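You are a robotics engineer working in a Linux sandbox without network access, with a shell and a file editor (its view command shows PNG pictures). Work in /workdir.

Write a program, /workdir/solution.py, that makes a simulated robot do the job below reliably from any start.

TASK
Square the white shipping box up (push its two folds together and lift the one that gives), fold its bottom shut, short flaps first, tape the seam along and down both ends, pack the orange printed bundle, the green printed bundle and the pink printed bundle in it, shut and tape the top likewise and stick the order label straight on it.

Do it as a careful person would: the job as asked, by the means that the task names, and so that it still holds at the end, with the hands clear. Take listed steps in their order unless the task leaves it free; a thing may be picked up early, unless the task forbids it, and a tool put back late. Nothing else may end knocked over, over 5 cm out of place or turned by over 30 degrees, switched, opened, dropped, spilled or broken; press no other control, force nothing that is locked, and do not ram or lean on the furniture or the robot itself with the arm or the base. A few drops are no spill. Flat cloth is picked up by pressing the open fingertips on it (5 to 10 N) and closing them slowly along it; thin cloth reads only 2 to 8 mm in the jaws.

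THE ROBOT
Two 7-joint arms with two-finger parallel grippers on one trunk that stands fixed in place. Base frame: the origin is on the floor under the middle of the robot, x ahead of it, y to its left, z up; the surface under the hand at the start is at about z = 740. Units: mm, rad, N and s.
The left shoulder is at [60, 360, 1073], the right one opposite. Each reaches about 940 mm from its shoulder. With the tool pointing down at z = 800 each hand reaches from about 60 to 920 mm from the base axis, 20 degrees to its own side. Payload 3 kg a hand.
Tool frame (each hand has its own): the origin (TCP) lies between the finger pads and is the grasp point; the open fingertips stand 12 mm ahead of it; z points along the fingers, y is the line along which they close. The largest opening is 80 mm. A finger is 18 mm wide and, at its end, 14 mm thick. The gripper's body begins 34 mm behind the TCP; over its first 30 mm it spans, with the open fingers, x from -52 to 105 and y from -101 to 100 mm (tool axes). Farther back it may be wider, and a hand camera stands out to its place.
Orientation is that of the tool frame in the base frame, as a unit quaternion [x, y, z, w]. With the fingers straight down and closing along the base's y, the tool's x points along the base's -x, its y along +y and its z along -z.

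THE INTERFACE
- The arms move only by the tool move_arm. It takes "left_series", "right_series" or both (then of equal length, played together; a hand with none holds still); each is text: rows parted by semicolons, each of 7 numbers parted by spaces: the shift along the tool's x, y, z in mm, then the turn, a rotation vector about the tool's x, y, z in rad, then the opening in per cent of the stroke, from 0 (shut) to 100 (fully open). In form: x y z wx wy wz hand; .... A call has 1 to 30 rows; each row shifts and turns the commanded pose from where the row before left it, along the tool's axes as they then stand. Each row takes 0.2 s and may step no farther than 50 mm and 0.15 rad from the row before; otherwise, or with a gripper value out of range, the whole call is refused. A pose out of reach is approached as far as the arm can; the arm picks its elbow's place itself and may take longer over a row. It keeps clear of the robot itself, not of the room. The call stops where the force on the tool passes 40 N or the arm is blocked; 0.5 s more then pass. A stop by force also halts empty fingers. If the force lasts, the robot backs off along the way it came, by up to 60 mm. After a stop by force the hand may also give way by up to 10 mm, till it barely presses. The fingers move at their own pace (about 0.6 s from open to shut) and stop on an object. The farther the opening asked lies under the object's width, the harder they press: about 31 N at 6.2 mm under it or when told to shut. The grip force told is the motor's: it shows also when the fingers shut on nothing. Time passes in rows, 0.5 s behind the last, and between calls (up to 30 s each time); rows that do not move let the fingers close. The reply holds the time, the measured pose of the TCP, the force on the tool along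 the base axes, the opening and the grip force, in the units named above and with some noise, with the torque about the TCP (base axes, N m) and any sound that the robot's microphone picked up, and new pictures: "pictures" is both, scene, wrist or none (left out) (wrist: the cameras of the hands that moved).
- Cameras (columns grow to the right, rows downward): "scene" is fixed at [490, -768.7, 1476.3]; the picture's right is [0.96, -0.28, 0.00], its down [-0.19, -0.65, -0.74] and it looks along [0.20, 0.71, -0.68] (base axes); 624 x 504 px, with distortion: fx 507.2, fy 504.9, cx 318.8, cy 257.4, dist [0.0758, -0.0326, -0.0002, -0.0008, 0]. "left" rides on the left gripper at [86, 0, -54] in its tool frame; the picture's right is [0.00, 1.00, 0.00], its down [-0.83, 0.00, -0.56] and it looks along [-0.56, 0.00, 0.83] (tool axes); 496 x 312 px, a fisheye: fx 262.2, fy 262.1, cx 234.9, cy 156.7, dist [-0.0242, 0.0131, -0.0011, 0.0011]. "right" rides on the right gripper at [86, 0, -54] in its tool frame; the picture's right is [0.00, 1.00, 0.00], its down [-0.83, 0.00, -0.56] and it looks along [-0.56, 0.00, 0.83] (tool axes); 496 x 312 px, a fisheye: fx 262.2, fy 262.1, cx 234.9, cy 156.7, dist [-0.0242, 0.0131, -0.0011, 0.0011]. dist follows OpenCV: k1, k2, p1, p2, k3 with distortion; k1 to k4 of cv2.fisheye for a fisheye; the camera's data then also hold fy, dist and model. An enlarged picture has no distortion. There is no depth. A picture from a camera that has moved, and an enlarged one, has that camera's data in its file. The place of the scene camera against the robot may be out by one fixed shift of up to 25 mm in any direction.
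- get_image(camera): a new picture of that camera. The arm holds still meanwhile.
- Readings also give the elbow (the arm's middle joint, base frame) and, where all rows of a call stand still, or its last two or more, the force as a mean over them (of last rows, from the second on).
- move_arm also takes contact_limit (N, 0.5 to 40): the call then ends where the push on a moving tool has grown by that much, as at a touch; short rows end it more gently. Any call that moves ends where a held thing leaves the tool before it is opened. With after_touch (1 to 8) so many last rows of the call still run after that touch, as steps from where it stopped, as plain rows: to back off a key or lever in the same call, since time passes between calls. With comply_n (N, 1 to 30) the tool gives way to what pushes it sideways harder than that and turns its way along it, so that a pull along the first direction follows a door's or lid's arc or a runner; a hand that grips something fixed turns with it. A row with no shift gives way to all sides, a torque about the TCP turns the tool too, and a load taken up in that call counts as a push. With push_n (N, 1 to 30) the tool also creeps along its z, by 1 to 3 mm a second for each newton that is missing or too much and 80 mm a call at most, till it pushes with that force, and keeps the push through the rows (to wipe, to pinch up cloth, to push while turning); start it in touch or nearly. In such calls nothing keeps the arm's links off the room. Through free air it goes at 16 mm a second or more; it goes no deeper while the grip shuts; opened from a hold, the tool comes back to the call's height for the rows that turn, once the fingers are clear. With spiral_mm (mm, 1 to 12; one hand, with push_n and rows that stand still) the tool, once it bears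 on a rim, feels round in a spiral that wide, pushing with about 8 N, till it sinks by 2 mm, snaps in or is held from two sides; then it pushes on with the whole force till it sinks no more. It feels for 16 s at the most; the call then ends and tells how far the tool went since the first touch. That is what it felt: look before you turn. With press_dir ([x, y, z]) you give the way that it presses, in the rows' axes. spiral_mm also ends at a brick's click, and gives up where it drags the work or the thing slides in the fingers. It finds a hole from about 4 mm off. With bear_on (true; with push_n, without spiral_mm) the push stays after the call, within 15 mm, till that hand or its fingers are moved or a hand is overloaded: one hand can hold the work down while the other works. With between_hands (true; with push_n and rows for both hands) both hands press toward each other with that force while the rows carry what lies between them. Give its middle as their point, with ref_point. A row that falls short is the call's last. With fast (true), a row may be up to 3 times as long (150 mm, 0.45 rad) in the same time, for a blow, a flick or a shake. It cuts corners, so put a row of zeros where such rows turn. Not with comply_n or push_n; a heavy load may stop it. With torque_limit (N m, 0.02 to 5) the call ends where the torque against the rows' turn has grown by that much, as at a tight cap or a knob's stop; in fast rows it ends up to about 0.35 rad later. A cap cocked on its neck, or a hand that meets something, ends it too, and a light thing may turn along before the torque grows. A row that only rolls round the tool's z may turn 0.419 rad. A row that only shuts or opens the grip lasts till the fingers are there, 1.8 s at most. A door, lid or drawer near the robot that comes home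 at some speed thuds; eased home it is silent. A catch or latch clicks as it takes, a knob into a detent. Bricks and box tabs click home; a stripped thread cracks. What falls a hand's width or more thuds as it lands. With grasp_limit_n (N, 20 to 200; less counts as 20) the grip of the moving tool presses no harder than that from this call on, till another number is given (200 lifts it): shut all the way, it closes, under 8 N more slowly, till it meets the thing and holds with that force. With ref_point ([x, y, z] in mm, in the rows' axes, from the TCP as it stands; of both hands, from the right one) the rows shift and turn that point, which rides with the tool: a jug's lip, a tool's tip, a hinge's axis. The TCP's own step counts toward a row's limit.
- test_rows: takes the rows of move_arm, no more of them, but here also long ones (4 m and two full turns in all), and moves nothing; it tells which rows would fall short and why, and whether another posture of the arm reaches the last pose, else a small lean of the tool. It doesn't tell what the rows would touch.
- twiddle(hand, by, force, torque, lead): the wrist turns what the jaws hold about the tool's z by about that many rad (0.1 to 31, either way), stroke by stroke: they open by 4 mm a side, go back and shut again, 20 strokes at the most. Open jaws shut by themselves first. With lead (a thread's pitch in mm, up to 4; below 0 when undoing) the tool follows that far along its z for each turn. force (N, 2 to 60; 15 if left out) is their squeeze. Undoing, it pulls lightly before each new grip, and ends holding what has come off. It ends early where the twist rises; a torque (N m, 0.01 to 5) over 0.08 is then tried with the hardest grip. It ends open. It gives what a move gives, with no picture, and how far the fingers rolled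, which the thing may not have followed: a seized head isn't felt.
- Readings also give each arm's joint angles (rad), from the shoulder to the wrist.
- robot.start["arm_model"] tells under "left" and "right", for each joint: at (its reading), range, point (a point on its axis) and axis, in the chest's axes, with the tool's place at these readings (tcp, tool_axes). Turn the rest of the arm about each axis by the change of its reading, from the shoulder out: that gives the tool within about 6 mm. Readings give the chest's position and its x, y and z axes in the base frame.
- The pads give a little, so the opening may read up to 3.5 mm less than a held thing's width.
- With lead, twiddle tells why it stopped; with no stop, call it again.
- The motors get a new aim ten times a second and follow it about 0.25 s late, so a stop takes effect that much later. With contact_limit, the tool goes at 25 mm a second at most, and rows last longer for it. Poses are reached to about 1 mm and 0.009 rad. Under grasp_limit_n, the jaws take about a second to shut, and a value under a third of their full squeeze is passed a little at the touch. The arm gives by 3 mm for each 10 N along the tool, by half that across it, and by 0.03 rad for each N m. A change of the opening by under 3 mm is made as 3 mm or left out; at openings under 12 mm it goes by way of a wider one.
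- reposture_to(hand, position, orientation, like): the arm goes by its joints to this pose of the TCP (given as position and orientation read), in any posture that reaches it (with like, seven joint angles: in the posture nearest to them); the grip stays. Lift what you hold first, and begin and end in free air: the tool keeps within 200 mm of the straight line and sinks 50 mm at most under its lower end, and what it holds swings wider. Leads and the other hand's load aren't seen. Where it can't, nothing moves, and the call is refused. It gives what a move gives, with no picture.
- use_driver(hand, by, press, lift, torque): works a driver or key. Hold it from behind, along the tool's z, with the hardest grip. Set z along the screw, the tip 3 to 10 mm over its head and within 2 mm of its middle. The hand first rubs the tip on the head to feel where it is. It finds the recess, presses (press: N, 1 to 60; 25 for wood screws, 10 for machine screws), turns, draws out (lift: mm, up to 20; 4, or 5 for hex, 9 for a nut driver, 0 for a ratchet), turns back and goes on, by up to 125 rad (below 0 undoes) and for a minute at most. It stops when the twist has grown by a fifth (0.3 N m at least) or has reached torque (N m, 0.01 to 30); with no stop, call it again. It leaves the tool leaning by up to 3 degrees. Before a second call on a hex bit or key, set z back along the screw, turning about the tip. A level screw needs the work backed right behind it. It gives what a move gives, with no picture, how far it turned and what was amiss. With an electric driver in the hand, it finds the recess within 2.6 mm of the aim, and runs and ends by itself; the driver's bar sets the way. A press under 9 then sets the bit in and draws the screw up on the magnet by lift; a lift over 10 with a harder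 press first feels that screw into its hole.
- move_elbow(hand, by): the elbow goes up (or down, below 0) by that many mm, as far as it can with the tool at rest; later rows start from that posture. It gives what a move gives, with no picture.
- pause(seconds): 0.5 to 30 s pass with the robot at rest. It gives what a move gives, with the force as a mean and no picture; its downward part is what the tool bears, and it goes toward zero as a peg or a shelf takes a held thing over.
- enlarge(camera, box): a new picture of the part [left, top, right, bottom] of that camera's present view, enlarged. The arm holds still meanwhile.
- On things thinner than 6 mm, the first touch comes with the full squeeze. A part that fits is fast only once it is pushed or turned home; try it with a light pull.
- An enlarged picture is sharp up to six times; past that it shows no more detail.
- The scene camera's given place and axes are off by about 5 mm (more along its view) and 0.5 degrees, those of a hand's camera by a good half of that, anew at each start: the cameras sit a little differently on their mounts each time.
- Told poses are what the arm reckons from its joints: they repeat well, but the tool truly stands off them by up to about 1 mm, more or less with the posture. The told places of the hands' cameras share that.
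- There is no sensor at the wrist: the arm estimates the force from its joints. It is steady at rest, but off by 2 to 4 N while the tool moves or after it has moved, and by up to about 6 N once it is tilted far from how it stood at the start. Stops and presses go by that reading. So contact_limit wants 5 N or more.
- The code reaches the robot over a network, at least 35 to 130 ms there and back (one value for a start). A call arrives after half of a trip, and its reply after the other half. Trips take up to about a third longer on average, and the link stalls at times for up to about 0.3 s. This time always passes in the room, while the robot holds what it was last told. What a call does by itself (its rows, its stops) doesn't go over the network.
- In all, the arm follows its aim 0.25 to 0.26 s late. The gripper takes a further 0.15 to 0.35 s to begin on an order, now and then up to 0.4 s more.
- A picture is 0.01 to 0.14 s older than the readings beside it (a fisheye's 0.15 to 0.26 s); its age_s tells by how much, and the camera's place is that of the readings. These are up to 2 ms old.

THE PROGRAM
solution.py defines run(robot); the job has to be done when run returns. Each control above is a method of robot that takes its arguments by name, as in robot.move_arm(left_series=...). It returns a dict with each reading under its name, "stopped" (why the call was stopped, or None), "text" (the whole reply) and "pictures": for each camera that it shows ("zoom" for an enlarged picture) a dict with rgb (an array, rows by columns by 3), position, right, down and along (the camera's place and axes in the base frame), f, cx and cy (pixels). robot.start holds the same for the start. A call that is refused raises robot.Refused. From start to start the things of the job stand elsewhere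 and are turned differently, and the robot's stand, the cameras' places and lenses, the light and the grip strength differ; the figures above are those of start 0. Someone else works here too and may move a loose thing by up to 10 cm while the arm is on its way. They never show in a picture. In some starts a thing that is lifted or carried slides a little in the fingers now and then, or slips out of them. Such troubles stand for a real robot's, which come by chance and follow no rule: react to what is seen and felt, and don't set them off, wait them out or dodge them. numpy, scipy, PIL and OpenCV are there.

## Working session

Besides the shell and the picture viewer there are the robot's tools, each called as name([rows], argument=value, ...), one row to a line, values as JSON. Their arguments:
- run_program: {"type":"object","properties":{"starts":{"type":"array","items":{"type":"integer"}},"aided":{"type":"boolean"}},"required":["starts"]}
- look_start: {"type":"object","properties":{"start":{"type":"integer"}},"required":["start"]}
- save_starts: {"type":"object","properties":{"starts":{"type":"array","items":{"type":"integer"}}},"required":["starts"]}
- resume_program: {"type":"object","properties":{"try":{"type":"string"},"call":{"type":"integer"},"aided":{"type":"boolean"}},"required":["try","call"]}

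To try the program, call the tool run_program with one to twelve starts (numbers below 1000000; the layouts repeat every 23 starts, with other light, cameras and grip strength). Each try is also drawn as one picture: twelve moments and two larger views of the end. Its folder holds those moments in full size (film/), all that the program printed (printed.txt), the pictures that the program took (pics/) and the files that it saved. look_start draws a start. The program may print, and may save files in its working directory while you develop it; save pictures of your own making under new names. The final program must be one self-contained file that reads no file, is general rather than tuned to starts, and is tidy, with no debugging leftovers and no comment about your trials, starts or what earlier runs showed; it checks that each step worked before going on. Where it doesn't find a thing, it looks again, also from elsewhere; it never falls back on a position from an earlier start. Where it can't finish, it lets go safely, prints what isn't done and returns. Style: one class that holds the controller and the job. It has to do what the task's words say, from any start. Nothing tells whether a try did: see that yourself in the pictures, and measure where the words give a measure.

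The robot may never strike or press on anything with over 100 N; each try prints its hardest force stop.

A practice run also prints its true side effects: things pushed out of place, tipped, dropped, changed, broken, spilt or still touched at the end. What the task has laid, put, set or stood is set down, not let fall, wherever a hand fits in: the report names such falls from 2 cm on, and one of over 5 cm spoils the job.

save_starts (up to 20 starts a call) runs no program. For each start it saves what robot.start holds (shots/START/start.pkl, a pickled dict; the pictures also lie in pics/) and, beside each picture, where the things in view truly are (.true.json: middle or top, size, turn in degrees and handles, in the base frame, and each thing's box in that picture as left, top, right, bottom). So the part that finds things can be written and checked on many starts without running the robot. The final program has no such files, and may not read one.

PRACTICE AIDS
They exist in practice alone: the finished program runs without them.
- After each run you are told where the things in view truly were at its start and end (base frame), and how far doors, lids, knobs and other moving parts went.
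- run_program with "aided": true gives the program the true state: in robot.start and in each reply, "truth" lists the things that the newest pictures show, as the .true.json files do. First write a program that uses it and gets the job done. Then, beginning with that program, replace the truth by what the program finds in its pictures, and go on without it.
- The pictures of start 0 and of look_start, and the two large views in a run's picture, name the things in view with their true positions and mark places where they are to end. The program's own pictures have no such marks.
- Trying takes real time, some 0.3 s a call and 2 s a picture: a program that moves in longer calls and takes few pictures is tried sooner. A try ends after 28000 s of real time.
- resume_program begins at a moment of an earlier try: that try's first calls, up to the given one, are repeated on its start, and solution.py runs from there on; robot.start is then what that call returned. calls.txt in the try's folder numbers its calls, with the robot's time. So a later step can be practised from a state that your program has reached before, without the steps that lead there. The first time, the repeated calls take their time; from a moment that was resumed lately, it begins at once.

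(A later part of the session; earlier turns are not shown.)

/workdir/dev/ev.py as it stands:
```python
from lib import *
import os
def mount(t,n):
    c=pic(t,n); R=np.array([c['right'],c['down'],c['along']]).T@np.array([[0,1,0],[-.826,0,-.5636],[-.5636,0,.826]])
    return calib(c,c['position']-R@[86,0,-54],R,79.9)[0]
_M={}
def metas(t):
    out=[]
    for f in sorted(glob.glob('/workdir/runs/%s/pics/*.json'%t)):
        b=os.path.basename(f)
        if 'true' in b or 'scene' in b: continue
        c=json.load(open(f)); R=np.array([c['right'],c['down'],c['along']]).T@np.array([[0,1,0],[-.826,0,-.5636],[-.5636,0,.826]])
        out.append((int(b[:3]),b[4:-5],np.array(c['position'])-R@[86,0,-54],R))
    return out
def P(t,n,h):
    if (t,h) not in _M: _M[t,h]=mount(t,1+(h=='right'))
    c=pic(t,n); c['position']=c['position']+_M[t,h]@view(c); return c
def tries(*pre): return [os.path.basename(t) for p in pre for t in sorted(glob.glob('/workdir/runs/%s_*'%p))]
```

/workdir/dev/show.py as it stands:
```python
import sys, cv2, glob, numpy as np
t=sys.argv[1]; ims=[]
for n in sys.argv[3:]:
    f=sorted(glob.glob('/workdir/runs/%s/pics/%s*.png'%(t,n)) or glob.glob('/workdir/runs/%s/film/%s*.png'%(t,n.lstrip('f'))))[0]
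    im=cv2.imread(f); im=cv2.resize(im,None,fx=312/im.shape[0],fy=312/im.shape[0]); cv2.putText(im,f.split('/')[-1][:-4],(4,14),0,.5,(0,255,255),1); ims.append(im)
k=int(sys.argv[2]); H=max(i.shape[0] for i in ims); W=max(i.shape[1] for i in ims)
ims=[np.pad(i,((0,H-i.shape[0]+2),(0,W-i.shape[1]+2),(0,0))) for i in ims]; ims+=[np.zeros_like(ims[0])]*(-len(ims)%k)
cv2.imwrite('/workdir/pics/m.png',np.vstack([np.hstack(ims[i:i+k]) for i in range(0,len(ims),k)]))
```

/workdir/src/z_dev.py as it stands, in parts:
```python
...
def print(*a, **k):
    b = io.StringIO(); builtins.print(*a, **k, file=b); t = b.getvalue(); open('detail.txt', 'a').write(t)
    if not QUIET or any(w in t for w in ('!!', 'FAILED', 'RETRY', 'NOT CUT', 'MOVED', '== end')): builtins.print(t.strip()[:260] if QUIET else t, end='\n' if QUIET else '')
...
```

run_program(starts=[210,211,212,213,214,215,216,217,218,219], aided=false)

```text
start 210: the program ran to its end; ended at 1112 s after 425 calls; force stops 0; side effects: none; picture: runs/125_start210/film.png
truly, at the start (base frame, mm): white shipping box middle [673.0, 49.0, 742.0], turned -89.0 degrees; orange printed bundle middle [853.0, -87.0, 754.0], turned -90.0 degrees; white shipping box inside top [633.0, 48.0, 823.0], turned -89.0 degrees; green printed bundle middle [749.0, 271.0, 754.0], turned -165.0 degrees; pink printed bundle middle [842.0, 438.0, 754.0], turned -11.0 degrees; order label middle [691.0, -555.0, 815.0], turned -67.0 degrees; white shipping box back bottom flap middle [589.0, -112.0, 751.0], turned to 0.0 degrees (shut 90.0, open 0.0); white shipping box back wall middle [675.0, -111.0, 751.0], turned to 178.0 degrees (shut 90.0, open 0.0); white shipping box back top flap middle [762.0, -110.0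, 751.0], turned to 0.0 degrees (shut 90.0, open 0.0); white shipping box front bottom flap middle [586.0, 48.0, 742.0], turned to 0.0 degrees (shut 90.0, open 0.0); red tape gun middle [742.0, -357.0, 769.0], turned -1.0 degrees; white shipping box left bottom flap middle [589.0, 103.0, 748.0], turned to 0.0 degrees (shut 90.0, open 0.0); white shipping box left wall middle [672.0, 104.0, 748.0], turned to 2.0 degrees (shut 90.0, open 0.0)
truly, at the end (base frame, mm): white shipping box middle [648.0, -38.0, 787.0], turned 170.0 degrees; order label middle [650.0, 7.0, 835.0], turned -100.0 degrees; white shipping box right top flap middle [567.0, 60.0, 829.0], turned to 89.9 degrees (shut 90.0, open 0.0); white shipping box back top flap middle [668.0, 83.0, 833.0], turned to 90.2 degrees (shut 90.0, open 0.0); white shipping box right wall middle [527.0, 66.0, 787.0], turned to 89.2 degrees (shut 90.0, open 0.0); white shipping box back wall middle [675.0, 123.0, 787.0], turned to 90.8 degrees (shut 90.0, open 0.0); red tape gun middle [740.0, -342.0, 769.0], turned -1.0 degrees; white shipping box front top flap middle [655.0, 2.0, 833.0], turned to 90.2 degrees (shut 90.0, open 0.0)
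truly, parts that move: white shipping box back bottom flap turns from 90 (shut) to 0 (open) degrees: 0 at the start, 0 to 90.5 on the way, 90 at the end; white shipping box back wall turns from 90 (shut) to 0 (open) degrees: 178 at the start, 45 to 178 on the way, 90.8 at the end; white shipping box back top flap turns from 90 (shut) to 0 (open) degrees: 0 at the start, -143.5 to 90.3 on the way, 90.2 at the end; white shipping box front bottom flap turns from 90 (shut) to 0 (open) degrees: 0 at the start, -0.1 to 90.5 on the way, 90 at the end; white shipping box left bottom flap turns from 90 (shut) to 0 (open) degrees: 0 at the start, 0 to 155 on the way, 89.7 at the end; white shipping box left wall turns from 90 (shut) to 0 (open) degrees: 2 at the start, 2 to 135 on the way, 89.2 at the end; white shipping box left top flap turns from 90 (shut) to 0 (open) degrees: 0 at the start, 0 to 121.7 on the way, 89.9 at the end; white shipping box front top flap turns from 90 (shut) to 0 (open) degrees: 0 at the start, -149.1 to 90.3 on the way, 90.2 at the end
The box is packed, taped and labelled.

start 211: the program ran to its end; ended at 1133 s after 441 calls; force stops 0; side effects: none; picture: runs/125_start211/film.png
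truly, at the start (base frame, mm): orange printed bundle middle [731.0, 357.0, 754.0], turned -2.0 degrees; white shipping box inside top [631.0, 132.0, 823.0], turned -94.0 degrees; green printed bundle middle [729.0, 480.0, 754.0], turned 0.0 degrees; pink printed bundle middle [709.0, 568.0, 754.0], turned -179.0 degrees; order label middle [833.0, -398.0, 815.0], turned -78.0 degrees; white shipping box back wall middle [658.0, -30.0, 751.0], turned to 178.0 degrees (shut 90.0, open 0.0); white shipping box back top flap middle [744.0, -37.0, 751.0], turned to 0.0 degrees (shut 90.0, open 0.0); red tape gun middle [803.0, -233.0, 769.0], turned -3.0 degrees; white shipping box back bottom flap middle [572.0, -23.0, 751.0], turned to 0.0 degrees (shut 90.0, open 0.0); white shipping box left bottom flap middle [592.0, 191.0, 748.0], turned to 0.0 degrees (shut 90.0, open 0.0); white shipping box front bottom flap middle [584.0, 136.0, 742.0], turned to 0.0 degrees (shut 90.0, open 0.0); white shipping box left wall middle [674.0, 184.0, 748.0], turned to 2.0 degrees (shut 90.0, open 0.0); label feeder middle [858.0, -392.0, 777.0], turned -78.0 degrees; white shipping box front top flap middle [756.0, 123.0, 742.0], turned to 0.0 degrees (shut 90.0, open 0.0)
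truly, at the end (base frame, mm): white shipping box middle [635.0, -76.0, 787.0], turned 168.0 degrees; order label middle [645.0, -36.0, 835.0], turned -102.0 degrees; white shipping box right top flap middle [557.0, 24.0, 829.0], turned to 89.9 degrees (shut 90.0, open 0.0); white shipping box back top flap middle [659.0, 45.0, 833.0], turned to 90.2 degrees (shut 90.0, open 0.0); white shipping box front top flap middle [644.0, -36.0, 833.0], turned to 90.2 degrees (shut 90.0, open 0.0); white shipping box back wall middle [667.0, 85.0, 787.0], turned to 90.5 degrees (shut 90.0, open 0.0); white shipping box right wall middle [517.0, 32.0, 787.0], turned to 89.5 degrees (shut 90.0, open 0.0)
truly, parts that move: white shipping box back wall turns from 90 (shut) to 0 (open) degrees: 178 at the start, 45 to 178 on the way, 90.5 at the end; white shipping box back top flap turns from 90 (shut) to 0 (open) degrees: 0 at the start, -147.5 to 90.3 on the way, 90.2 at the end; white shipping box back bottom flap turns from 90 (shut) to 0 (open) degrees: 0 at the start, -0.3 to 90.5 on the way, 90 at the end; white shipping box left bottom flap turns from 90 (shut) to 0 (open) degrees: 0 at the start, 0 to 152.4 on the way, 89.7 at the end; white shipping box front bottom flap turns from 90 (shut) to 0 (open) degrees: 0 at the start, 0 to 90.5 on the way, 90 at the end; white shipping box left wall turns from 90 (shut) to 0 (open) degrees: 2 at the start, 2 to 135 on the way, 89.5 at the end; white shipping box front top flap turns from 90 (shut) to 0 (open) degrees: 0 at the start, -149.6 to 90.3 on the way, 90.2 at the end; white shipping box left top flap turns from 90 (shut) to 0 (open) degrees: 0 at the start, 0 to 122.3 on the way, 89.9 at the end
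The box is packed, taped and labelled.

start 212: the program ran to its end; ended at 1032 s after 401 calls; force stops 0; side effects: none; picture: runs/125_start212/film.png
truly, at the start (base frame, mm): white shipping box middle [680.0, 23.0, 742.0], turned -74.0 degrees; orange printed bundle middle [897.0, 216.0, 754.0], turned 180.0 degrees; white shipping box inside top [642.0, 12.0, 823.0], turned -74.0 degrees; green printed bundle middle [805.0, 300.0, 754.0], turned 4.0 degrees; pink printed bundle middle [834.0, 398.0, 754.0], turned 165.0 degrees; order label middle [875.0, -541.0, 815.0], turned -110.0 degrees; white shipping box back bottom flap middle [641.0, -154.0, 751.0], turned to 0.0 degrees (shut 90.0, open 0.0); white shipping box right bottom flap middle [660.0, -206.0, 745.0], turned to -0.0 degrees (shut 90.0, open 0.0); white shipping box front bottom flap middle [597.0, 0.0, 742.0], turned to 0.0 degrees (shut 90.0, open 0.0); white shipping box back wall middle [724.0, -130.0, 751.0], turned to 178.0 degrees (shut 90.0, open 0.0); white shipping box right wall middle [739.0, -183.0, 745.0], turned to 2.0 degrees (shut 90.0, open 0.0); white shipping box left bottom flap middle [585.0, 54.0, 748.0], turned to 0.0 degrees (shut 90.0, open 0.0); white shipping box left wall middle [664.0, 76.0, 748.0], turned to 2.0 degrees (shut 90.0, open 0.0); white shipping box left top flap middle [744.0, 99.0, 748.0], turned to 0.0 degrees (shut 90.0, open 0.0); red tape gun middle [773.0, -357.0, 769.0], turned 2.0 degrees; white shipping box back top flap middle [807.0, -106.0, 751.0], turned to 0.0 degrees (shut 90.0, open 0.0)
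truly, at the end (base frame, mm): white shipping box middle [668.0, -145.0, 787.0], turned 164.0 degrees; order label middle [674.0, -102.0, 835.0], turned -104.0 degrees; white shipping box front top flap middle [679.0, -106.0, 833.0], turned to 90.2 degrees (shut 90.0, open 0.0); white shipping box right top flap middle [595.0, -38.0, 829.0], turned to 89.9 degrees (shut 90.0, open 0.0); white shipping box right wall middle [556.0, -28.0, 787.0], turned to 88.0 degrees (shut 90.0, open 0.0); white shipping box back top flap middle [696.0, -25.0, 833.0], turned to 90.2 degrees (shut 90.0, open 0.0); white shipping box left top flap middle [780.0, -93.0, 829.0], turned to 89.9 degrees (shut 90.0, open 0.0)
truly, parts that move: white shipping box back bottom flap turns from 90 (shut) to 0 (open) degrees: 0 at the start, -0.3 to 90.4 on the way, 90 at the end; white shipping box right bottom flap turns from 90 (shut) to 0 (open) degrees: -0 at the start, -0 to 153.6 on the way, 89.7 at the end; white shipping box front bottom flap turns from 90 (shut) to 0 (open) degrees: 0 at the start, -0.3 to 90.4 on the way, 90 at the end; white shipping box back wall turns from 90 (shut) to 0 (open) degrees: 178 at the start, 45 to 178 on the way, 92 at the end; white shipping box right wall turns from 90 (shut) to 0 (open) degrees: 2 at the start, 2 to 135 on the way, 88 at the end; white shipping box left bottom flap turns from 90 (shut) to 0 (open) degrees: 0 at the start, 0 to 154.1 on the way, 89.7 at the end; white shipping box left wall turns from 90 (shut) to 0 (open) degrees: 2 at the start, 2 to 135 on the way, 88 at the end; white shipping box left top flap turns from 90 (shut) to 0 (open) degrees: 0 at the start, 0 to 126.1 on the way, 89.9 at the end
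The box is packed, taped and labelled.

start 213: the program ran to its end; ended at 633 s after 229 calls; force stops 0; side effects: tape gun on the floor; picture: runs/125_start213/film.png
truly, at the start (base frame, mm): white shipping box middle [753.0, 70.0, 742.0], turned -90.0 degrees; orange printed bundle middle [778.0, 265.0, 754.0], turned 1.0 degrees; white shipping box inside top [713.0, 70.0, 823.0], turned -90.0 degrees; green printed bundle middle [784.0, 340.0, 754.0], turned -1.0 degrees; pink printed bundle middle [742.0, 463.0, 754.0], turned -19.0 degrees; order label middle [823.0, -465.0, 815.0], turned -90.0 degrees; white shipping box back bottom flap middle [667.0, -90.0, 751.0], turned to 0.0 degrees (shut 90.0, open 0.0); white shipping box right bottom flap middle [671.0, -145.0, 745.0], turned to -0.0 degrees (shut 90.0, open 0.0); white shipping box back wall middle [753.0, -90.0, 751.0], turned to 178.0 degrees (shut 90.0, open 0.0); white shipping box front bottom flap middle [667.0, 70.0, 742.0], turned to 0.0 degrees (shut 90.0, open 0.0); white shipping box back top flap middle [839.0, -90.0, 751.0], turned to 0.0 degrees (shut 90.0, open 0.0); red tape gun middle [792.0, -326.0, 769.0], turned 2.0 degrees; white shipping box left bottom flap middle [671.0, 125.0, 748.0], turned to 0.0 degrees (shut 90.0, open 0.0); white shipping box left wall middle [753.0, 125.0, 748.0], turned to 2.0 degrees (shut 90.0, open 0.0); white shipping box front top flap middle [839.0, 70.0, 742.0], turned to 0.0 degrees (shut 90.0, open 0.0)
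truly, at the end (base frame, mm): white shipping box middle [661.0, -108.0, 866.0], turned -14.0 degrees; orange printed bundle middle [778.0, 265.0, 754.0], turned 1.0 degrees; white shipping box inside top [681.0, -29.0, 906.0], turned -14.0 degrees; green printed bundle middle [784.0, 340.0, 754.0], turned -1.0 degrees; pink printed bundle middle [742.0, 463.0, 754.0], turned -19.0 degrees; order label middle [823.0, -465.0, 815.0], turned -90.0 degrees; white shipping box front bottom flap middle [669.0, -76.0, 936.0], turned to 53.4 degrees (shut 90.0, open 0.0); white shipping box left bottom flap middle [588.0, -6.0, 906.0], turned to 93.0 degrees (shut 90.0, open 0.0); white shipping box back bottom flap middle [695.0, 18.0, 936.0], turned to 53.4 degrees (shut 90.0, open 0.0); white shipping box left wall middle [549.0, 5.0, 866.0], turned to 89.2 degrees (shut 90.0, open 0.0); white shipping box back wall middle [703.0, 50.0, 866.0], turned to 90.8 degrees (shut 90.0, open 0.0); white shipping box right bottom flap middle [775.0, -52.0, 907.0], turned to 92.4 degrees (shut 90.0, open 0.0); white shipping box front top flap middle [661.0, -107.0, 780.0], turned to 0.8 degrees (shut 90.0, open 0.0)
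truly, parts that move: white shipping box back bottom flap turns from 90 (shut) to 0 (open) degrees: 0 at the start, -0.5 to 90.4 on the way, 53.4 at the end; white shipping box right bottom flap turns from 90 (shut) to 0 (open) degrees: -0 at the start, -0 to 152.2 on the way, 92.4 at the end; white shipping box back wall turns from 90 (shut) to 0 (open) degrees: 178 at the start, 45 to 178 on the way, 90.8 at the end; white shipping box front bottom flap turns from 90 (shut) to 0 (open) degrees: 0 at the start, -0.2 to 90.5 on the way, 53.4 at the end; white shipping box back top flap turns from 90 (shut) to 0 (open) degrees: 0 at the start, -0.1 to 1 on the way, 1 at the end; white shipping box left bottom flap turns from 90 (shut) to 0 (open) degrees: 0 at the start, 0 to 153.4 on the way, 93 at the end; white shipping box left wall turns from 90 (shut) to 0 (open) degrees: 2 at the start, 2 to 135 on the way, 89.2 at the end; white shipping box front top flap turns from 90 (shut) to 0 (open) degrees: 0 at the start, 0 to 1.9 on the way, 0.8 at the end
Could not shut and tape the bottom: not found: gun.
Not done: shut and tape the bottom, turn it over, spread the top flaps, pack the orange bundle, pack the green bundle, pack the pink bundle, fold the short top flaps, shut and tape the top, stick the label on, take the hands away.

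start 214: the program ran to its end; ended at 1054 s after 401 calls; force stops 0; side effects: none; picture: runs/125_start214/film.png
truly, at the start (base frame, mm): white shipping box middle [666.0, 113.0, 742.0], turned -86.0 degrees; orange printed bundle middle [733.0, 300.0, 754.0], turned -4.0 degrees; white shipping box inside top [627.0, 111.0, 823.0], turned -86.0 degrees; green printed bundle middle [843.0, 400.0, 754.0], turned 2.0 degrees; pink printed bundle middle [779.0, 493.0, 754.0], turned -15.0 degrees; order label middle [897.0, -426.0, 815.0], turned -92.0 degrees; white shipping box right bottom flap middle [597.0, -107.0, 745.0], turned to -0.0 degrees (shut 90.0, open 0.0); white shipping box right wall middle [680.0, -102.0, 745.0], turned to 2.0 degrees (shut 90.0, open 0.0); white shipping box back bottom flap middle [590.0, -52.0, 751.0], turned to 0.0 degrees (shut 90.0, open 0.0); white shipping box back wall middle [676.0, -47.0, 751.0], turned to 178.0 degrees (shut 90.0, open 0.0); white shipping box right top flap middle [762.0, -97.0, 745.0], turned to -0.0 degrees (shut 90.0, open 0.0); red tape gun middle [800.0, -247.0, 769.0], turned 11.0 degrees; white shipping box back top flap middle [762.0, -41.0, 751.0], turned to 0.0 degrees (shut 90.0, open 0.0); white shipping box left bottom flap middle [581.0, 163.0, 748.0], turned to 0.0 degrees (shut 90.0, open 0.0); white shipping box front bottom flap middle [580.0, 108.0, 742.0], turned to 0.0 degrees (shut 90.0, open 0.0); white shipping box left wall middle [663.0, 168.0, 748.0], turned to 2.0 degrees (shut 90.0, open 0.0)
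truly, at the end (base frame, mm): white shipping box middle [663.0, -86.0, 787.0], turned 166.0 degrees; order label middle [676.0, -44.0, 835.0], turned -104.0 degrees; white shipping box right top flap middle [589.0, 18.0, 829.0], turned to 89.9 degrees (shut 90.0, open 0.0); white shipping box front top flap middle [673.0, -47.0, 833.0], turned to 90.2 degrees (shut 90.0, open 0.0); white shipping box back top flap middle [691.0, 34.0, 833.0], turned to 90.2 degrees (shut 90.0, open 0.0); white shipping box right wall middle [550.0, 28.0, 787.0], turned to 88.7 degrees (shut 90.0, open 0.0); white shipping box back wall middle [701.0, 73.0, 787.0], turned to 91.3 degrees (shut 90.0, open 0.0)
truly, parts that move: white shipping box right bottom flap turns from 90 (shut) to 0 (open) degrees: -0 at the start, -0 to 152.5 on the way, 89.7 at the end; white shipping box right wall turns from 90 (shut) to 0 (open) degrees: 2 at the start, 2 to 135 on the way, 88.7 at the end; white shipping box back bottom flap turns from 90 (shut) to 0 (open) degrees: 0 at the start, -0.1 to 90.4 on the way, 90 at the end; white shipping box back wall turns from 90 (shut) to 0 (open) degrees: 178 at the start, 45 to 178 on the way, 91.3 at the end; white shipping box right top flap turns from 90 (shut) to 0 (open) degrees: -0 at the start, -0 to 125.4 on the way, 89.9 at the end; white shipping box back top flap turns from 90 (shut) to 0 (open) degrees: 0 at the start, -146.8 to 90.3 on the way, 90.2 at the end; white shipping box left bottom flap turns from 90 (shut) to 0 (open) degrees: 0 at the start, 0 to 152.9 on the way, 89.7 at the end; white shipping box front bottom flap turns from 90 (shut) to 0 (open) degrees: 0 at the start, -0.1 to 90.4 on the way, 90 at the end
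The box is packed, taped and labelled.

start 215: the program ran to its end; ended at 1086 s after 425 calls; force stops 0; side effects: none; picture: runs/125_start215/film.png
truly, at the start (base frame, mm): white shipping box middle [703.0, 70.0, 742.0], turned -90.0 degrees; orange printed bundle middle [714.0, 252.0, 754.0], turned -3.0 degrees; white shipping box inside top [663.0, 70.0, 823.0], turned -90.0 degrees; green printed bundle middle [603.0, 434.0, 754.0], turned 99.0 degrees; pink printed bundle middle [801.0, 433.0, 754.0], turned -82.0 degrees; order label middle [695.0, -482.0, 815.0], turned -95.0 degrees; white shipping box right bottom flap middle [621.0, -145.0, 745.0], turned to -0.0 degrees (shut 90.0, open 0.0); white shipping box right wall middle [703.0, -145.0, 745.0], turned to 2.0 degrees (shut 90.0, open 0.0); white shipping box back bottom flap middle [617.0, -90.0, 751.0], turned to 0.0 degrees (shut 90.0, open 0.0); red tape gun middle [732.0, -285.0, 769.0], turned 0.0 degrees; white shipping box back wall middle [703.0, -90.0, 751.0], turned to 178.0 degrees (shut 90.0, open 0.0); white shipping box back top flap middle [789.0, -90.0, 751.0], turned to 0.0 degrees (shut 90.0, open 0.0); white shipping box left bottom flap middle [621.0, 125.0, 748.0], turned to 0.0 degrees (shut 90.0, open 0.0); white shipping box front bottom flap middle [617.0, 70.0, 742.0], turned to 0.0 degrees (shut 90.0, open 0.0); white shipping box left wall middle [703.0, 125.0, 748.0], turned to 2.0 degrees (shut 90.0, open 0.0); label feeder middle [721.0, -484.0, 777.0], turned -95.0 degrees
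truly, at the end (base frame, mm): white shipping box middle [646.0, -112.0, 787.0], turned 171.0 degrees; order label middle [645.0, -68.0, 835.0], turned -99.0 degrees; white shipping box front top flap middle [652.0, -72.0, 833.0], turned to 90.2 degrees (shut 90.0, open 0.0); white shipping box right top flap middle [562.0, -14.0, 829.0], turned to 89.9 degrees (shut 90.0, open 0.0); red tape gun middle [735.0, -288.0, 769.0], turned 0.0 degrees; white shipping box back top flap middle [662.0, 10.0, 833.0], turned to 90.2 degrees (shut 90.0, open 0.0); label feeder middle [721.0, -484.0, 777.0], turned -95.0 degrees; white shipping box back wall middle [669.0, 50.0, 787.0], turned to 91.4 degrees (shut 90.0, open 0.0); white shipping box right wall middle [522.0, -9.0, 787.0], turned to 88.6 degrees (shut 90.0, open 0.0)
truly, parts that move: white shipping box right bottom flap turns from 90 (shut) to 0 (open) degrees: -0 at the start, -0 to 152.6 on the way, 89.7 at the end; white shipping box right wall turns from 90 (shut) to 0 (open) degrees: 2 at the start, 2 to 135 on the way, 88.6 at the end; white shipping box back bottom flap turns from 90 (shut) to 0 (open) degrees: 0 at the start, 0 to 90.4 on the way, 90 at the end; white shipping box back wall turns from 90 (shut) to 0 (open) degrees: 178 at the start, 45 to 178 on the way, 91.4 at the end; white shipping box back top flap turns from 90 (shut) to 0 (open) degrees: 0 at the start, -148.1 to 90.3 on the way, 90.2 at the end; white shipping box left bottom flap turns from 90 (shut) to 0 (open) degrees: 0 at the start, 0 to 154.5 on the way, 89.7 at the end; white shipping box front bottom flap turns from 90 (shut) to 0 (open) degrees: 0 at the start, 0 to 90.5 on the way, 90 at the end; white shipping box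 left wall turns from 90 (shut) to 0 (open) degrees: 2 at the start, 2 to 135 on the way, 88.6 at the end
The box is packed, taped and labelled.

start 216: the program ran to its end; ended at 1063 s after 405 calls; force stops 0; side effects: none; picture: runs/125_start216/film.png
truly, at the start (base frame, mm): white shipping box middle [703.0, 70.0, 742.0], turned -90.0 degrees; orange printed bundle middle [728.0, 265.0, 754.0], turned 1.0 degrees; white shipping box inside top [663.0, 70.0, 823.0], turned -90.0 degrees; green printed bundle middle [734.0, 340.0, 754.0], turned -1.0 degrees; pink printed bundle middle [740.0, 415.0, 754.0], turned 0.0 degrees; order label middle [773.0, -465.0, 815.0], turned -90.0 degrees; red tape gun middle [742.0, -326.0, 769.0], turned 2.0 degrees; white shipping box back wall middle [703.0, -90.0, 751.0], turned to 178.0 degrees (shut 90.0, open 0.0); white shipping box back bottom flap middle [617.0, -90.0, 751.0], turned to 0.0 degrees (shut 90.0, open 0.0); white shipping box back top flap middle [789.0, -90.0, 751.0], turned to 0.0 degrees (shut 90.0, open 0.0); label feeder middle [799.0, -465.0, 777.0], turned -90.0 degrees; white shipping box front bottom flap middle [617.0, 70.0, 742.0], turned to 0.0 degrees (shut 90.0, open 0.0); white shipping box front top flap middle [789.0, 70.0, 742.0], turned to 0.0 degrees (shut 90.0, open 0.0); white shipping box left bottom flap middle [621.0, 125.0, 748.0], turned to 0.0 degrees (shut 90.0, open 0.0); white shipping box left wall middle [703.0, 125.0, 748.0], turned to 2.0 degrees (shut 90.0, open 0.0); white shipping box left top flap middle [785.0, 125.0, 748.0], turned to 0.0 degrees (shut 90.0, open 0.0)
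truly, at the end (base frame, mm): white shipping box middle [628.0, -117.0, 787.0], turned 167.0 degrees; order label middle [638.0, -75.0, 835.0], turned -103.0 degrees; white shipping box front top flap middle [637.0, -77.0, 833.0], turned to 90.2 degrees (shut 90.0, open 0.0); white shipping box right top flap middle [551.0, -15.0, 829.0], turned to 89.9 degrees (shut 90.0, open 0.0); red tape gun middle [718.0, -297.0, 769.0], turned 2.0 degrees; white shipping box back top flap middle [653.0, 4.0, 833.0], turned to 90.2 degrees (shut 90.0, open 0.0); white shipping box left top flap middle [739.0, -58.0, 829.0], turned to 89.9 degrees (shut 90.0, open 0.0)
truly, parts that move: white shipping box back wall turns from 90 (shut) to 0 (open) degrees: 178 at the start, 45 to 178 on the way, 91 at the end; white shipping box back bottom flap turns from 90 (shut) to 0 (open) degrees: 0 at the start, -0.3 to 90.4 on the way, 90 at the end; white shipping box back top flap turns from 90 (shut) to 0 (open) degrees: 0 at the start, -144.6 to 90.3 on the way, 90.2 at the end; white shipping box front bottom flap turns from 90 (shut) to 0 (open) degrees: 0 at the start, -0.3 to 90.4 on the way, 90 at the end; white shipping box front top flap turns from 90 (shut) to 0 (open) degrees: 0 at the start, -147.4 to 90.3 on the way, 90.2 at the end; white shipping box left bottom flap turns from 90 (shut) to 0 (open) degrees: 0 at the start, 0 to 151.4 on the way, 89.7 at the end; white shipping box left wall turns from 90 (shut) to 0 (open) degrees: 2 at the start, 2 to 135 on the way, 89 at the end; white shipping box left top flap turns from 90 (shut) to 0 (open) degrees: 0 at the start, 0 to 124 on the way, 89.9 at the end
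The box is packed, taped and labelled.

start 217: the program ran to its end; ended at 1091 s after 411 calls; force stops 0; side effects: none; picture: runs/125_start217/film.png
truly, at the start (base frame, mm): orange printed bundle middle [744.0, 346.0, 754.0], turned -174.0 degrees; white shipping box inside top [689.0, 150.0, 823.0], turned -99.0 degrees; green printed bundle middle [785.0, 444.0, 754.0], turned -1.0 degrees; pink printed bundle middle [719.0, 562.0, 754.0], turned 160.0 degrees; order label middle [756.0, -412.0, 815.0], turned -81.0 degrees; white shipping box right bottom flap middle [612.0, -56.0, 745.0], turned to -0.0 degrees (shut 90.0, open 0.0); white shipping box back bottom flap middle [617.0, -1.0, 751.0], turned to 0.0 degrees (shut 90.0, open 0.0); white shipping box left bottom flap middle [655.0, 211.0, 748.0], turned to 0.0 degrees (shut 90.0, open 0.0); white shipping box right wall middle [693.0, -69.0, 745.0], turned to 2.0 degrees (shut 90.0, open 0.0); white shipping box back wall middle [702.0, -15.0, 751.0], turned to 178.0 degrees (shut 90.0, open 0.0); white shipping box front bottom flap middle [642.0, 157.0, 742.0], turned to 0.0 degrees (shut 90.0, open 0.0); white shipping box left wall middle [737.0, 198.0, 748.0], turned to 2.0 degrees (shut 90.0, open 0.0); white shipping box right top flap middle [774.0, -82.0, 745.0], turned to -0.0 degrees (shut 90.0, open 0.0); white shipping box back top flap middle [787.0, -28.0, 751.0], turned to 0.0 degrees (shut 90.0, open 0.0); white shipping box left top flap middle [818.0, 184.0, 748.0], turned to 0.0 degrees (shut 90.0, open 0.0); red tape gun middle [779.0, -245.0, 769.0], turned 5.0 degrees
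truly, at the end (base frame, mm): white shipping box middle [639.0, -68.0, 787.0], turned 168.0 degrees; order label middle [644.0, -24.0, 835.0], turned -102.0 degrees; white shipping box right top flap middle [561.0, 32.0, 829.0], turned to 89.9 degrees (shut 90.0, open 0.0); white shipping box back top flap middle [663.0, 53.0, 833.0], turned to 90.2 degrees (shut 90.0, open 0.0); white shipping box front top flap middle [648.0, -28.0, 833.0], turned to 90.2 degrees (shut 90.0, open 0.0); white shipping box back wall middle [671.0, 92.0, 787.0], turned to 90.6 degrees (shut 90.0, open 0.0); white shipping box right wall middle [521.0, 40.0, 787.0], turned to 89.4 degrees (shut 90.0, open 0.0)
truly, parts that move: white shipping box right bottom flap turns from 90 (shut) to 0 (open) degrees: -0 at the start, -0 to 152.4 on the way, 89.7 at the end; white shipping box back bottom flap turns from 90 (shut) to 0 (open) degrees: 0 at the start, -0.2 to 90.5 on the way, 90 at the end; white shipping box left bottom flap turns from 90 (shut) to 0 (open) degrees: 0 at the start, 0 to 154 on the way, 89.7 at the end; white shipping box right wall turns from 90 (shut) to 0 (open) degrees: 2 at the start, 2 to 135 on the way, 89.4 at the end; white shipping box back wall turns from 90 (shut) to 0 (open) degrees: 178 at the start, 45 to 178 on the way, 90.6 at the end; white shipping box front bottom flap turns from 90 (shut) to 0 (open) degrees: 0 at the start, -0.4 to 90.5 on the way, 90 at the end; white shipping box left wall turns from 90 (shut) to 0 (open) degrees: 2 at the start, 2 to 135 on the way, 89.4 at the end; white shipping box right top flap turns from 90 (shut) to 0 (open) degrees: -0 at the start, -0 to 125.3 on the way, 89.9 at the end
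The box is packed, taped and labelled.

start 218: the program ran to its end; ended at 1053 s after 404 calls; force stops 0; side effects: none; picture: runs/125_start218/film.png
truly, at the start (base frame, mm): white shipping box middle [736.0, 90.0, 742.0], turned -87.0 degrees; orange printed bundle middle [777.0, 271.0, 754.0], turned 3.0 degrees; white shipping box inside top [696.0, 88.0, 823.0], turned -87.0 degrees; green printed bundle middle [734.0, 340.0, 754.0], turned -1.0 degrees; pink printed bundle middle [707.0, 462.0, 754.0], turned 148.0 degrees; order label middle [731.0, -485.0, 815.0], turned -102.0 degrees; white shipping box back bottom flap middle [657.0, -73.0, 751.0], turned to 0.0 degrees (shut 90.0, open 0.0); white shipping box back wall middle [743.0, -69.0, 751.0], turned to 178.0 degrees (shut 90.0, open 0.0); white shipping box left bottom flap middle [651.0, 142.0, 748.0], turned to 0.0 degrees (shut 90.0, open 0.0); red tape gun middle [741.0, -297.0, 769.0], turned -6.0 degrees; white shipping box back top flap middle [829.0, -66.0, 751.0], turned to 0.0 degrees (shut 90.0, open 0.0); white shipping box front bottom flap middle [649.0, 86.0, 742.0], turned to 0.0 degrees (shut 90.0, open 0.0); white shipping box left wall middle [733.0, 145.0, 748.0], turned to 2.0 degrees (shut 90.0, open 0.0); white shipping box left top flap middle [816.0, 149.0, 748.0], turned to 0.0 degrees (shut 90.0, open 0.0); white shipping box front top flap middle [822.0, 94.0, 742.0], turned to 0.0 degrees (shut 90.0, open 0.0); box leaflet middle [1016.0, -38.0, 873.0], turned -89.0 degrees
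truly, at the end (base frame, mm): white shipping box middle [632.0, -108.0, 787.0], turned 166.0 degrees; order label middle [646.0, -65.0, 835.0], turned -104.0 degrees; white shipping box front top flap middle [641.0, -69.0, 833.0], turned to 90.2 degrees (shut 90.0, open 0.0); white shipping box right top flap middle [558.0, -6.0, 829.0], turned to 89.9 degrees (shut 90.0, open 0.0); white shipping box back top flap middle [661.0, 11.0, 833.0], turned to 90.2 degrees (shut 90.0, open 0.0); red tape gun middle [744.0, -298.0, 769.0], turned -6.0 degrees; white shipping box back wall middle [671.0, 51.0, 787.0], turned to 90.1 degrees (shut 90.0, open 0.0); white shipping box left top flap middle [745.0, -52.0, 829.0], turned to 89.9 degrees (shut 90.0, open 0.0)
truly, parts that move: white shipping box back bottom flap turns from 90 (shut) to 0 (open) degrees: 0 at the start, -0.5 to 90.5 on the way, 90 at the end; white shipping box back wall turns from 90 (shut) to 0 (open) degrees: 178 at the start, 45 to 178 on the way, 90.1 at the end; white shipping box left bottom flap turns from 90 (shut) to 0 (open) degrees: 0 at the start, 0 to 152.2 on the way, 89.7 at the end; white shipping box back top flap turns from 90 (shut) to 0 (open) degrees: 0 at the start, -146.1 to 90.3 on the way, 90.2 at the end; white shipping box front bottom flap turns from 90 (shut) to 0 (open) degrees: 0 at the start, 0 to 90.5 on the way, 90 at the end; white shipping box left wall turns from 90 (shut) to 0 (open) degrees: 2 at the start, 2 to 135 on the way, 89.9 at the end; white shipping box left top flap turns from 90 (shut) to 0 (open) degrees: 0 at the start, 0 to 128.4 on the way, 89.9 at the end; white shipping box front top flap turns from 90 (shut) to 0 (open) degrees: 0 at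 the start, -149.8 to 90.3 on the way, 90.2 at the end
The box is packed, taped and labelled.

start 219: the program ran to its end; ended at 1071 s after 411 calls; force stops 0; side effects: none; picture: runs/125_start219/film.png
truly, at the start (base frame, mm): white shipping box middle [697.0, 0.0, 742.0], turned -77.0 degrees; orange printed bundle middle [865.0, 190.0, 754.0], turned 176.0 degrees; white shipping box inside top [659.0, -9.0, 823.0], turned -77.0 degrees; green printed bundle middle [837.0, 299.0, 754.0], turned -8.0 degrees; pink printed bundle middle [776.0, 466.0, 754.0], turned -23.0 degrees; order label middle [715.0, -538.0, 815.0], turned -98.0 degrees; white shipping box back bottom flap middle [649.0, -175.0, 751.0], turned to 0.0 degrees (shut 90.0, open 0.0); white shipping box right bottom flap middle [666.0, -228.0, 745.0], turned to -0.0 degrees (shut 90.0, open 0.0); white shipping box back wall middle [733.0, -156.0, 751.0], turned to 178.0 degrees (shut 90.0, open 0.0); white shipping box right wall middle [746.0, -210.0, 745.0], turned to 2.0 degrees (shut 90.0, open 0.0); red tape gun middle [772.0, -345.0, 769.0], turned 4.0 degrees; white shipping box left wall middle [685.0, 53.0, 748.0], turned to 2.0 degrees (shut 90.0, open 0.0); white shipping box left bottom flap middle [604.0, 35.0, 748.0], turned to 0.0 degrees (shut 90.0, open 0.0); white shipping box front bottom flap middle [613.0, -20.0, 742.0], turned to 0.0 degrees (shut 90.0, open 0.0); white shipping box left top flap middle [765.0, 72.0, 748.0], turned to 0.0 degrees (shut 90.0, open 0.0); white shipping box back top flap middle [818.0, -136.0, 751.0], turned to 0.0 degrees (shut 90.0, open 0.0)
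truly, at the end (base frame, mm): white shipping box middle [666.0, -137.0, 787.0], turned 166.0 degrees; order label middle [674.0, -94.0, 835.0], turned -104.0 degrees; white shipping box front top flap middle [675.0, -98.0, 833.0], turned to 90.1 degrees (shut 90.0, open 0.0); white shipping box right top flap middle [592.0, -35.0, 829.0], turned to 89.8 degrees (shut 90.0, open 0.0); white shipping box right wall middle [553.0, -25.0, 787.0], turned to 90.0 degrees (shut 90.0, open 0.0); white shipping box back top flap middle [695.0, -18.0, 833.0], turned to 90.1 degrees (shut 90.0, open 0.0)
truly, parts that move: white shipping box back bottom flap turns from 90 (shut) to 0 (open) degrees: 0 at the start, 0 to 90.5 on the way, 90 at the end; white shipping box right bottom flap turns from 90 (shut) to 0 (open) degrees: -0 at the start, -0 to 154.3 on the way, 89.7 at the end; white shipping box back wall turns from 90 (shut) to 0 (open) degrees: 178 at the start, 45 to 178 on the way, 90 at the end; white shipping box right wall turns from 90 (shut) to 0 (open) degrees: 2 at the start, 2 to 135 on the way, 90 at the end; white shipping box left wall turns from 90 (shut) to 0 (open) degrees: 2 at the start, 2 to 135 on the way, 90 at the end; white shipping box left bottom flap turns from 90 (shut) to 0 (open) degrees: 0 at the start, 0 to 152.1 on the way, 89.7 at the end; white shipping box front bottom flap turns from 90 (shut) to 0 (open) degrees: 0 at the start, -0.2 to 90.5 on the way, 90 at the end; white shipping box left top flap turns from 90 (shut) to 0 (open) degrees: 0 at the start, 0 to 107.5 on the way, 89.8 at the end
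The box is packed, taped and labelled.
```

```bash
cd /workdir && sed -n 85,135p runs/125_start213/calls.txt | awk '{printf "%s:%s:%s ", $1,$2,substr($4,1,4)}'; echo; cd dev; python3 - <<'E'
from ev import *
for n,h,p,R in metas('125_start213'):
    if 100<n<160: print(n,h,np.round(p))
E
```

```text
85:227.3:move 86:233.1:move 87:263.7:paus 88:264.8:move 89:268.8:move 90:272.8:move 91:278.6:move 92:280.8:move 93:282.4:move 94:282.5:get_ 95:283.4:move 96:286.3:repo 97:287.2:move 98:289.9:move 99:290.0:get_ 100:293.5:move 101:299.5:move 102:301.7:move 103:302.9:move 104:305.0:move 105:307.2:move 106:310.8:move 107:310.9:get_ 108:313.0:move 109:314.2:move 110:314.3:get_ 111:317.1:move 112:319.2:move 113:321.4:move 114:323.4:move 115:329.1:move 116:331.3:move 117:332.1:move 118:334.9:move 119:335.7:move 120:338.4:repo 121:339.2:move 122:342.0:move 123:342.1:get_ 124:343.7:move 125:346.1:repo 126:348.8:move 127:348.9:get_ 128:352.7:move 129:353.7:move 130:356.9:move 131:359.1:move 132:365.7:move 133:367.1:move 134:373.8:move 135:380.9:move 
102 left [ 707.   52. 1172.]
103 right [ 662. -112. 1170.]
116 right [ 711. -127. 1101.]
121 right [ 691. -348. 1031.]
131 right [ 673. -313. 1030.]
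134 right [ 730. -311.  819.]
148 right [ 673. -313. 1029.]
153 right [ 648. -433. 1031.]
```

View /workdir/runs/125_start213/film.png

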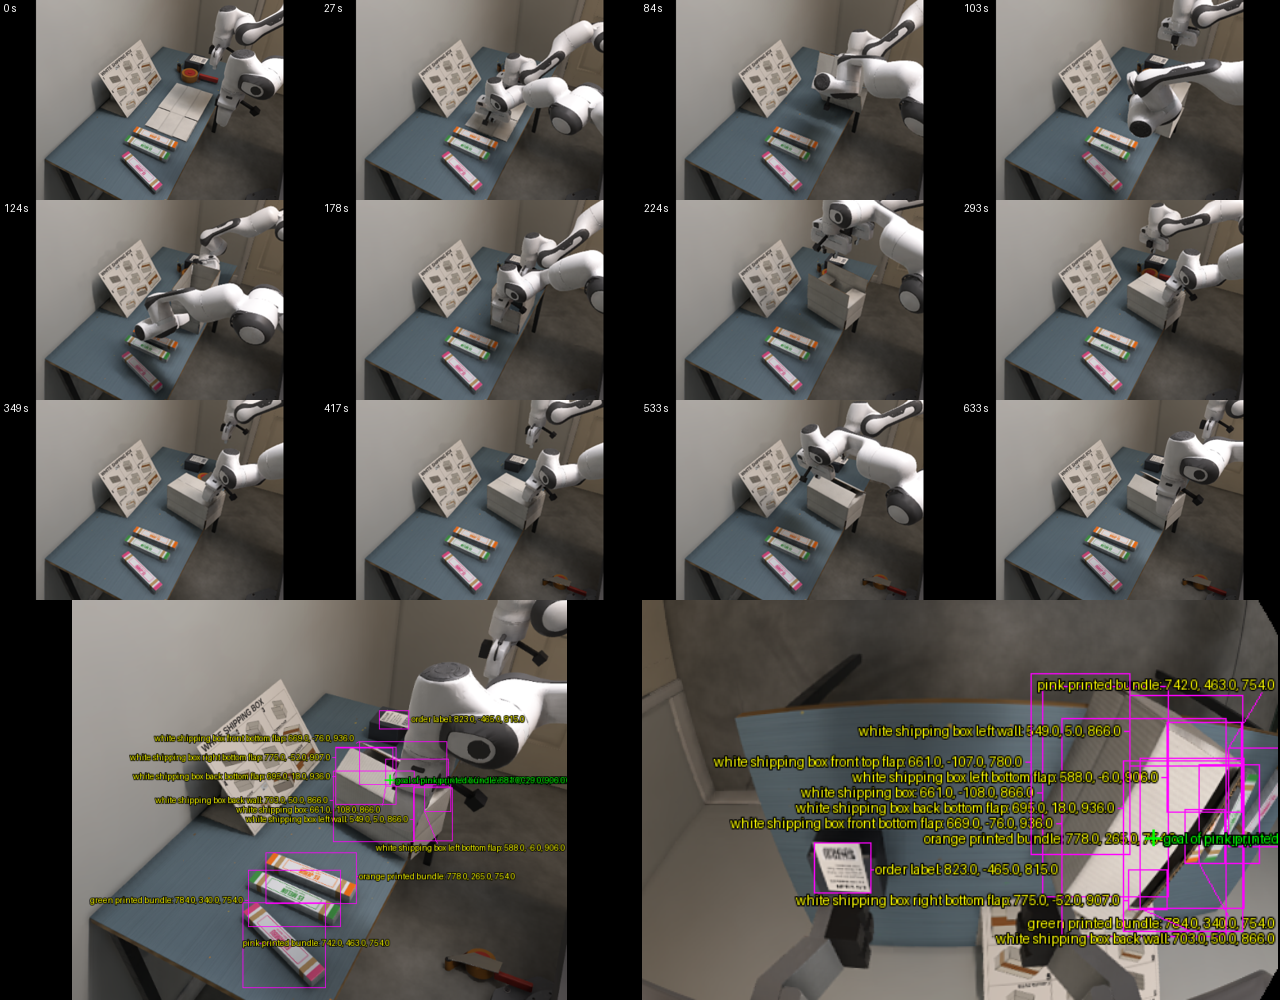

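```bash
cd /workdir && sed -n 135,146p runs/125_start213/calls.txt | awk '{printf "%s:%s:%s ", $1,$2,substr($4,1,4)}'; echo; ls runs/125_start213/pics | grep png | tr '\n' ' ' | cut -c330-520; python3 dev/show.py 125_start213 2 131 148 153 16
```

```text
135:380.9:move 136:383.1:move 137:389.7:move 138:395.3:move 139:398.2:move 140:405.0:move 141:406.2:move 142:406.3:get_ 143:407.9:move 144:412.4:repo 145:413.6:move 146:413.7:get_ 
ight.png 116_right.png 121_right.png 131_right.png 134_right.png 148_right.png 153_right.png 170_right.png 174_right.png 177_right.png 179_right.png 187_left.png 188_right.png 201_right.png 2Traceback (most recent call last):
  File "/workdir/dev/show.py", line 4, in <module>
    f=sorted(glob.glob('/workdir/runs/%s/pics/%s*.png'%(t,n)) or glob.glob('/workdir/runs/%s/film/%s*.png'%(t,n.lstrip('f'))))[0]
      ~~~~~~~~~~~~~~~~~~~~~~~~~~~~~~~~~~~~~~~~~~~~~~~~~~~~~~~~~~~~~~~~~~~~~~~~~~~~~~~~~~~~~~~~~~~~~~~~~~~~~~~~~~~~~~~~~~~~~~~~^^^
IndexError: list index out of range
```

View /workdir/pics/m.png

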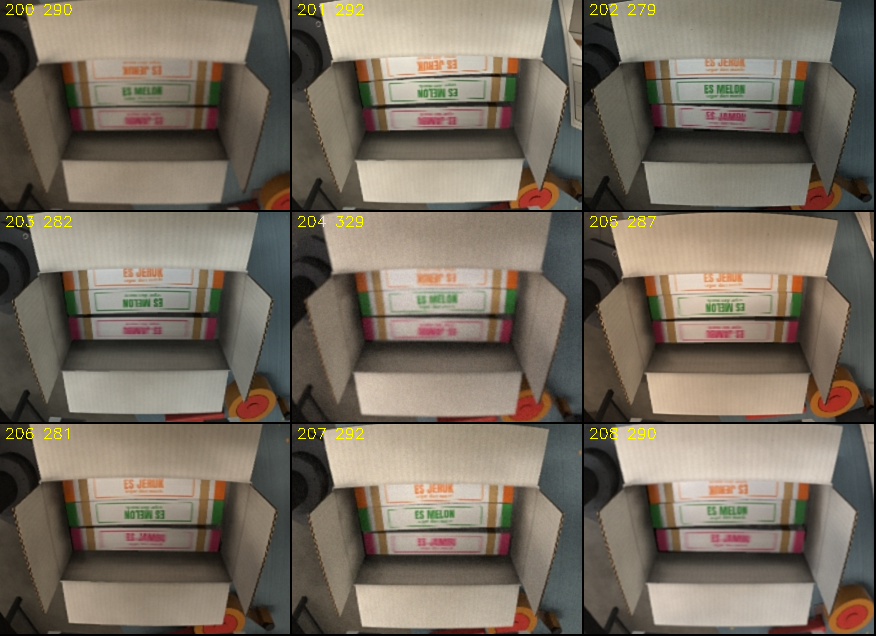

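```bash
cd /workdir && python3 dev/show.py 125_start213 2 131 148 153 170
```

```text
(no output)
```

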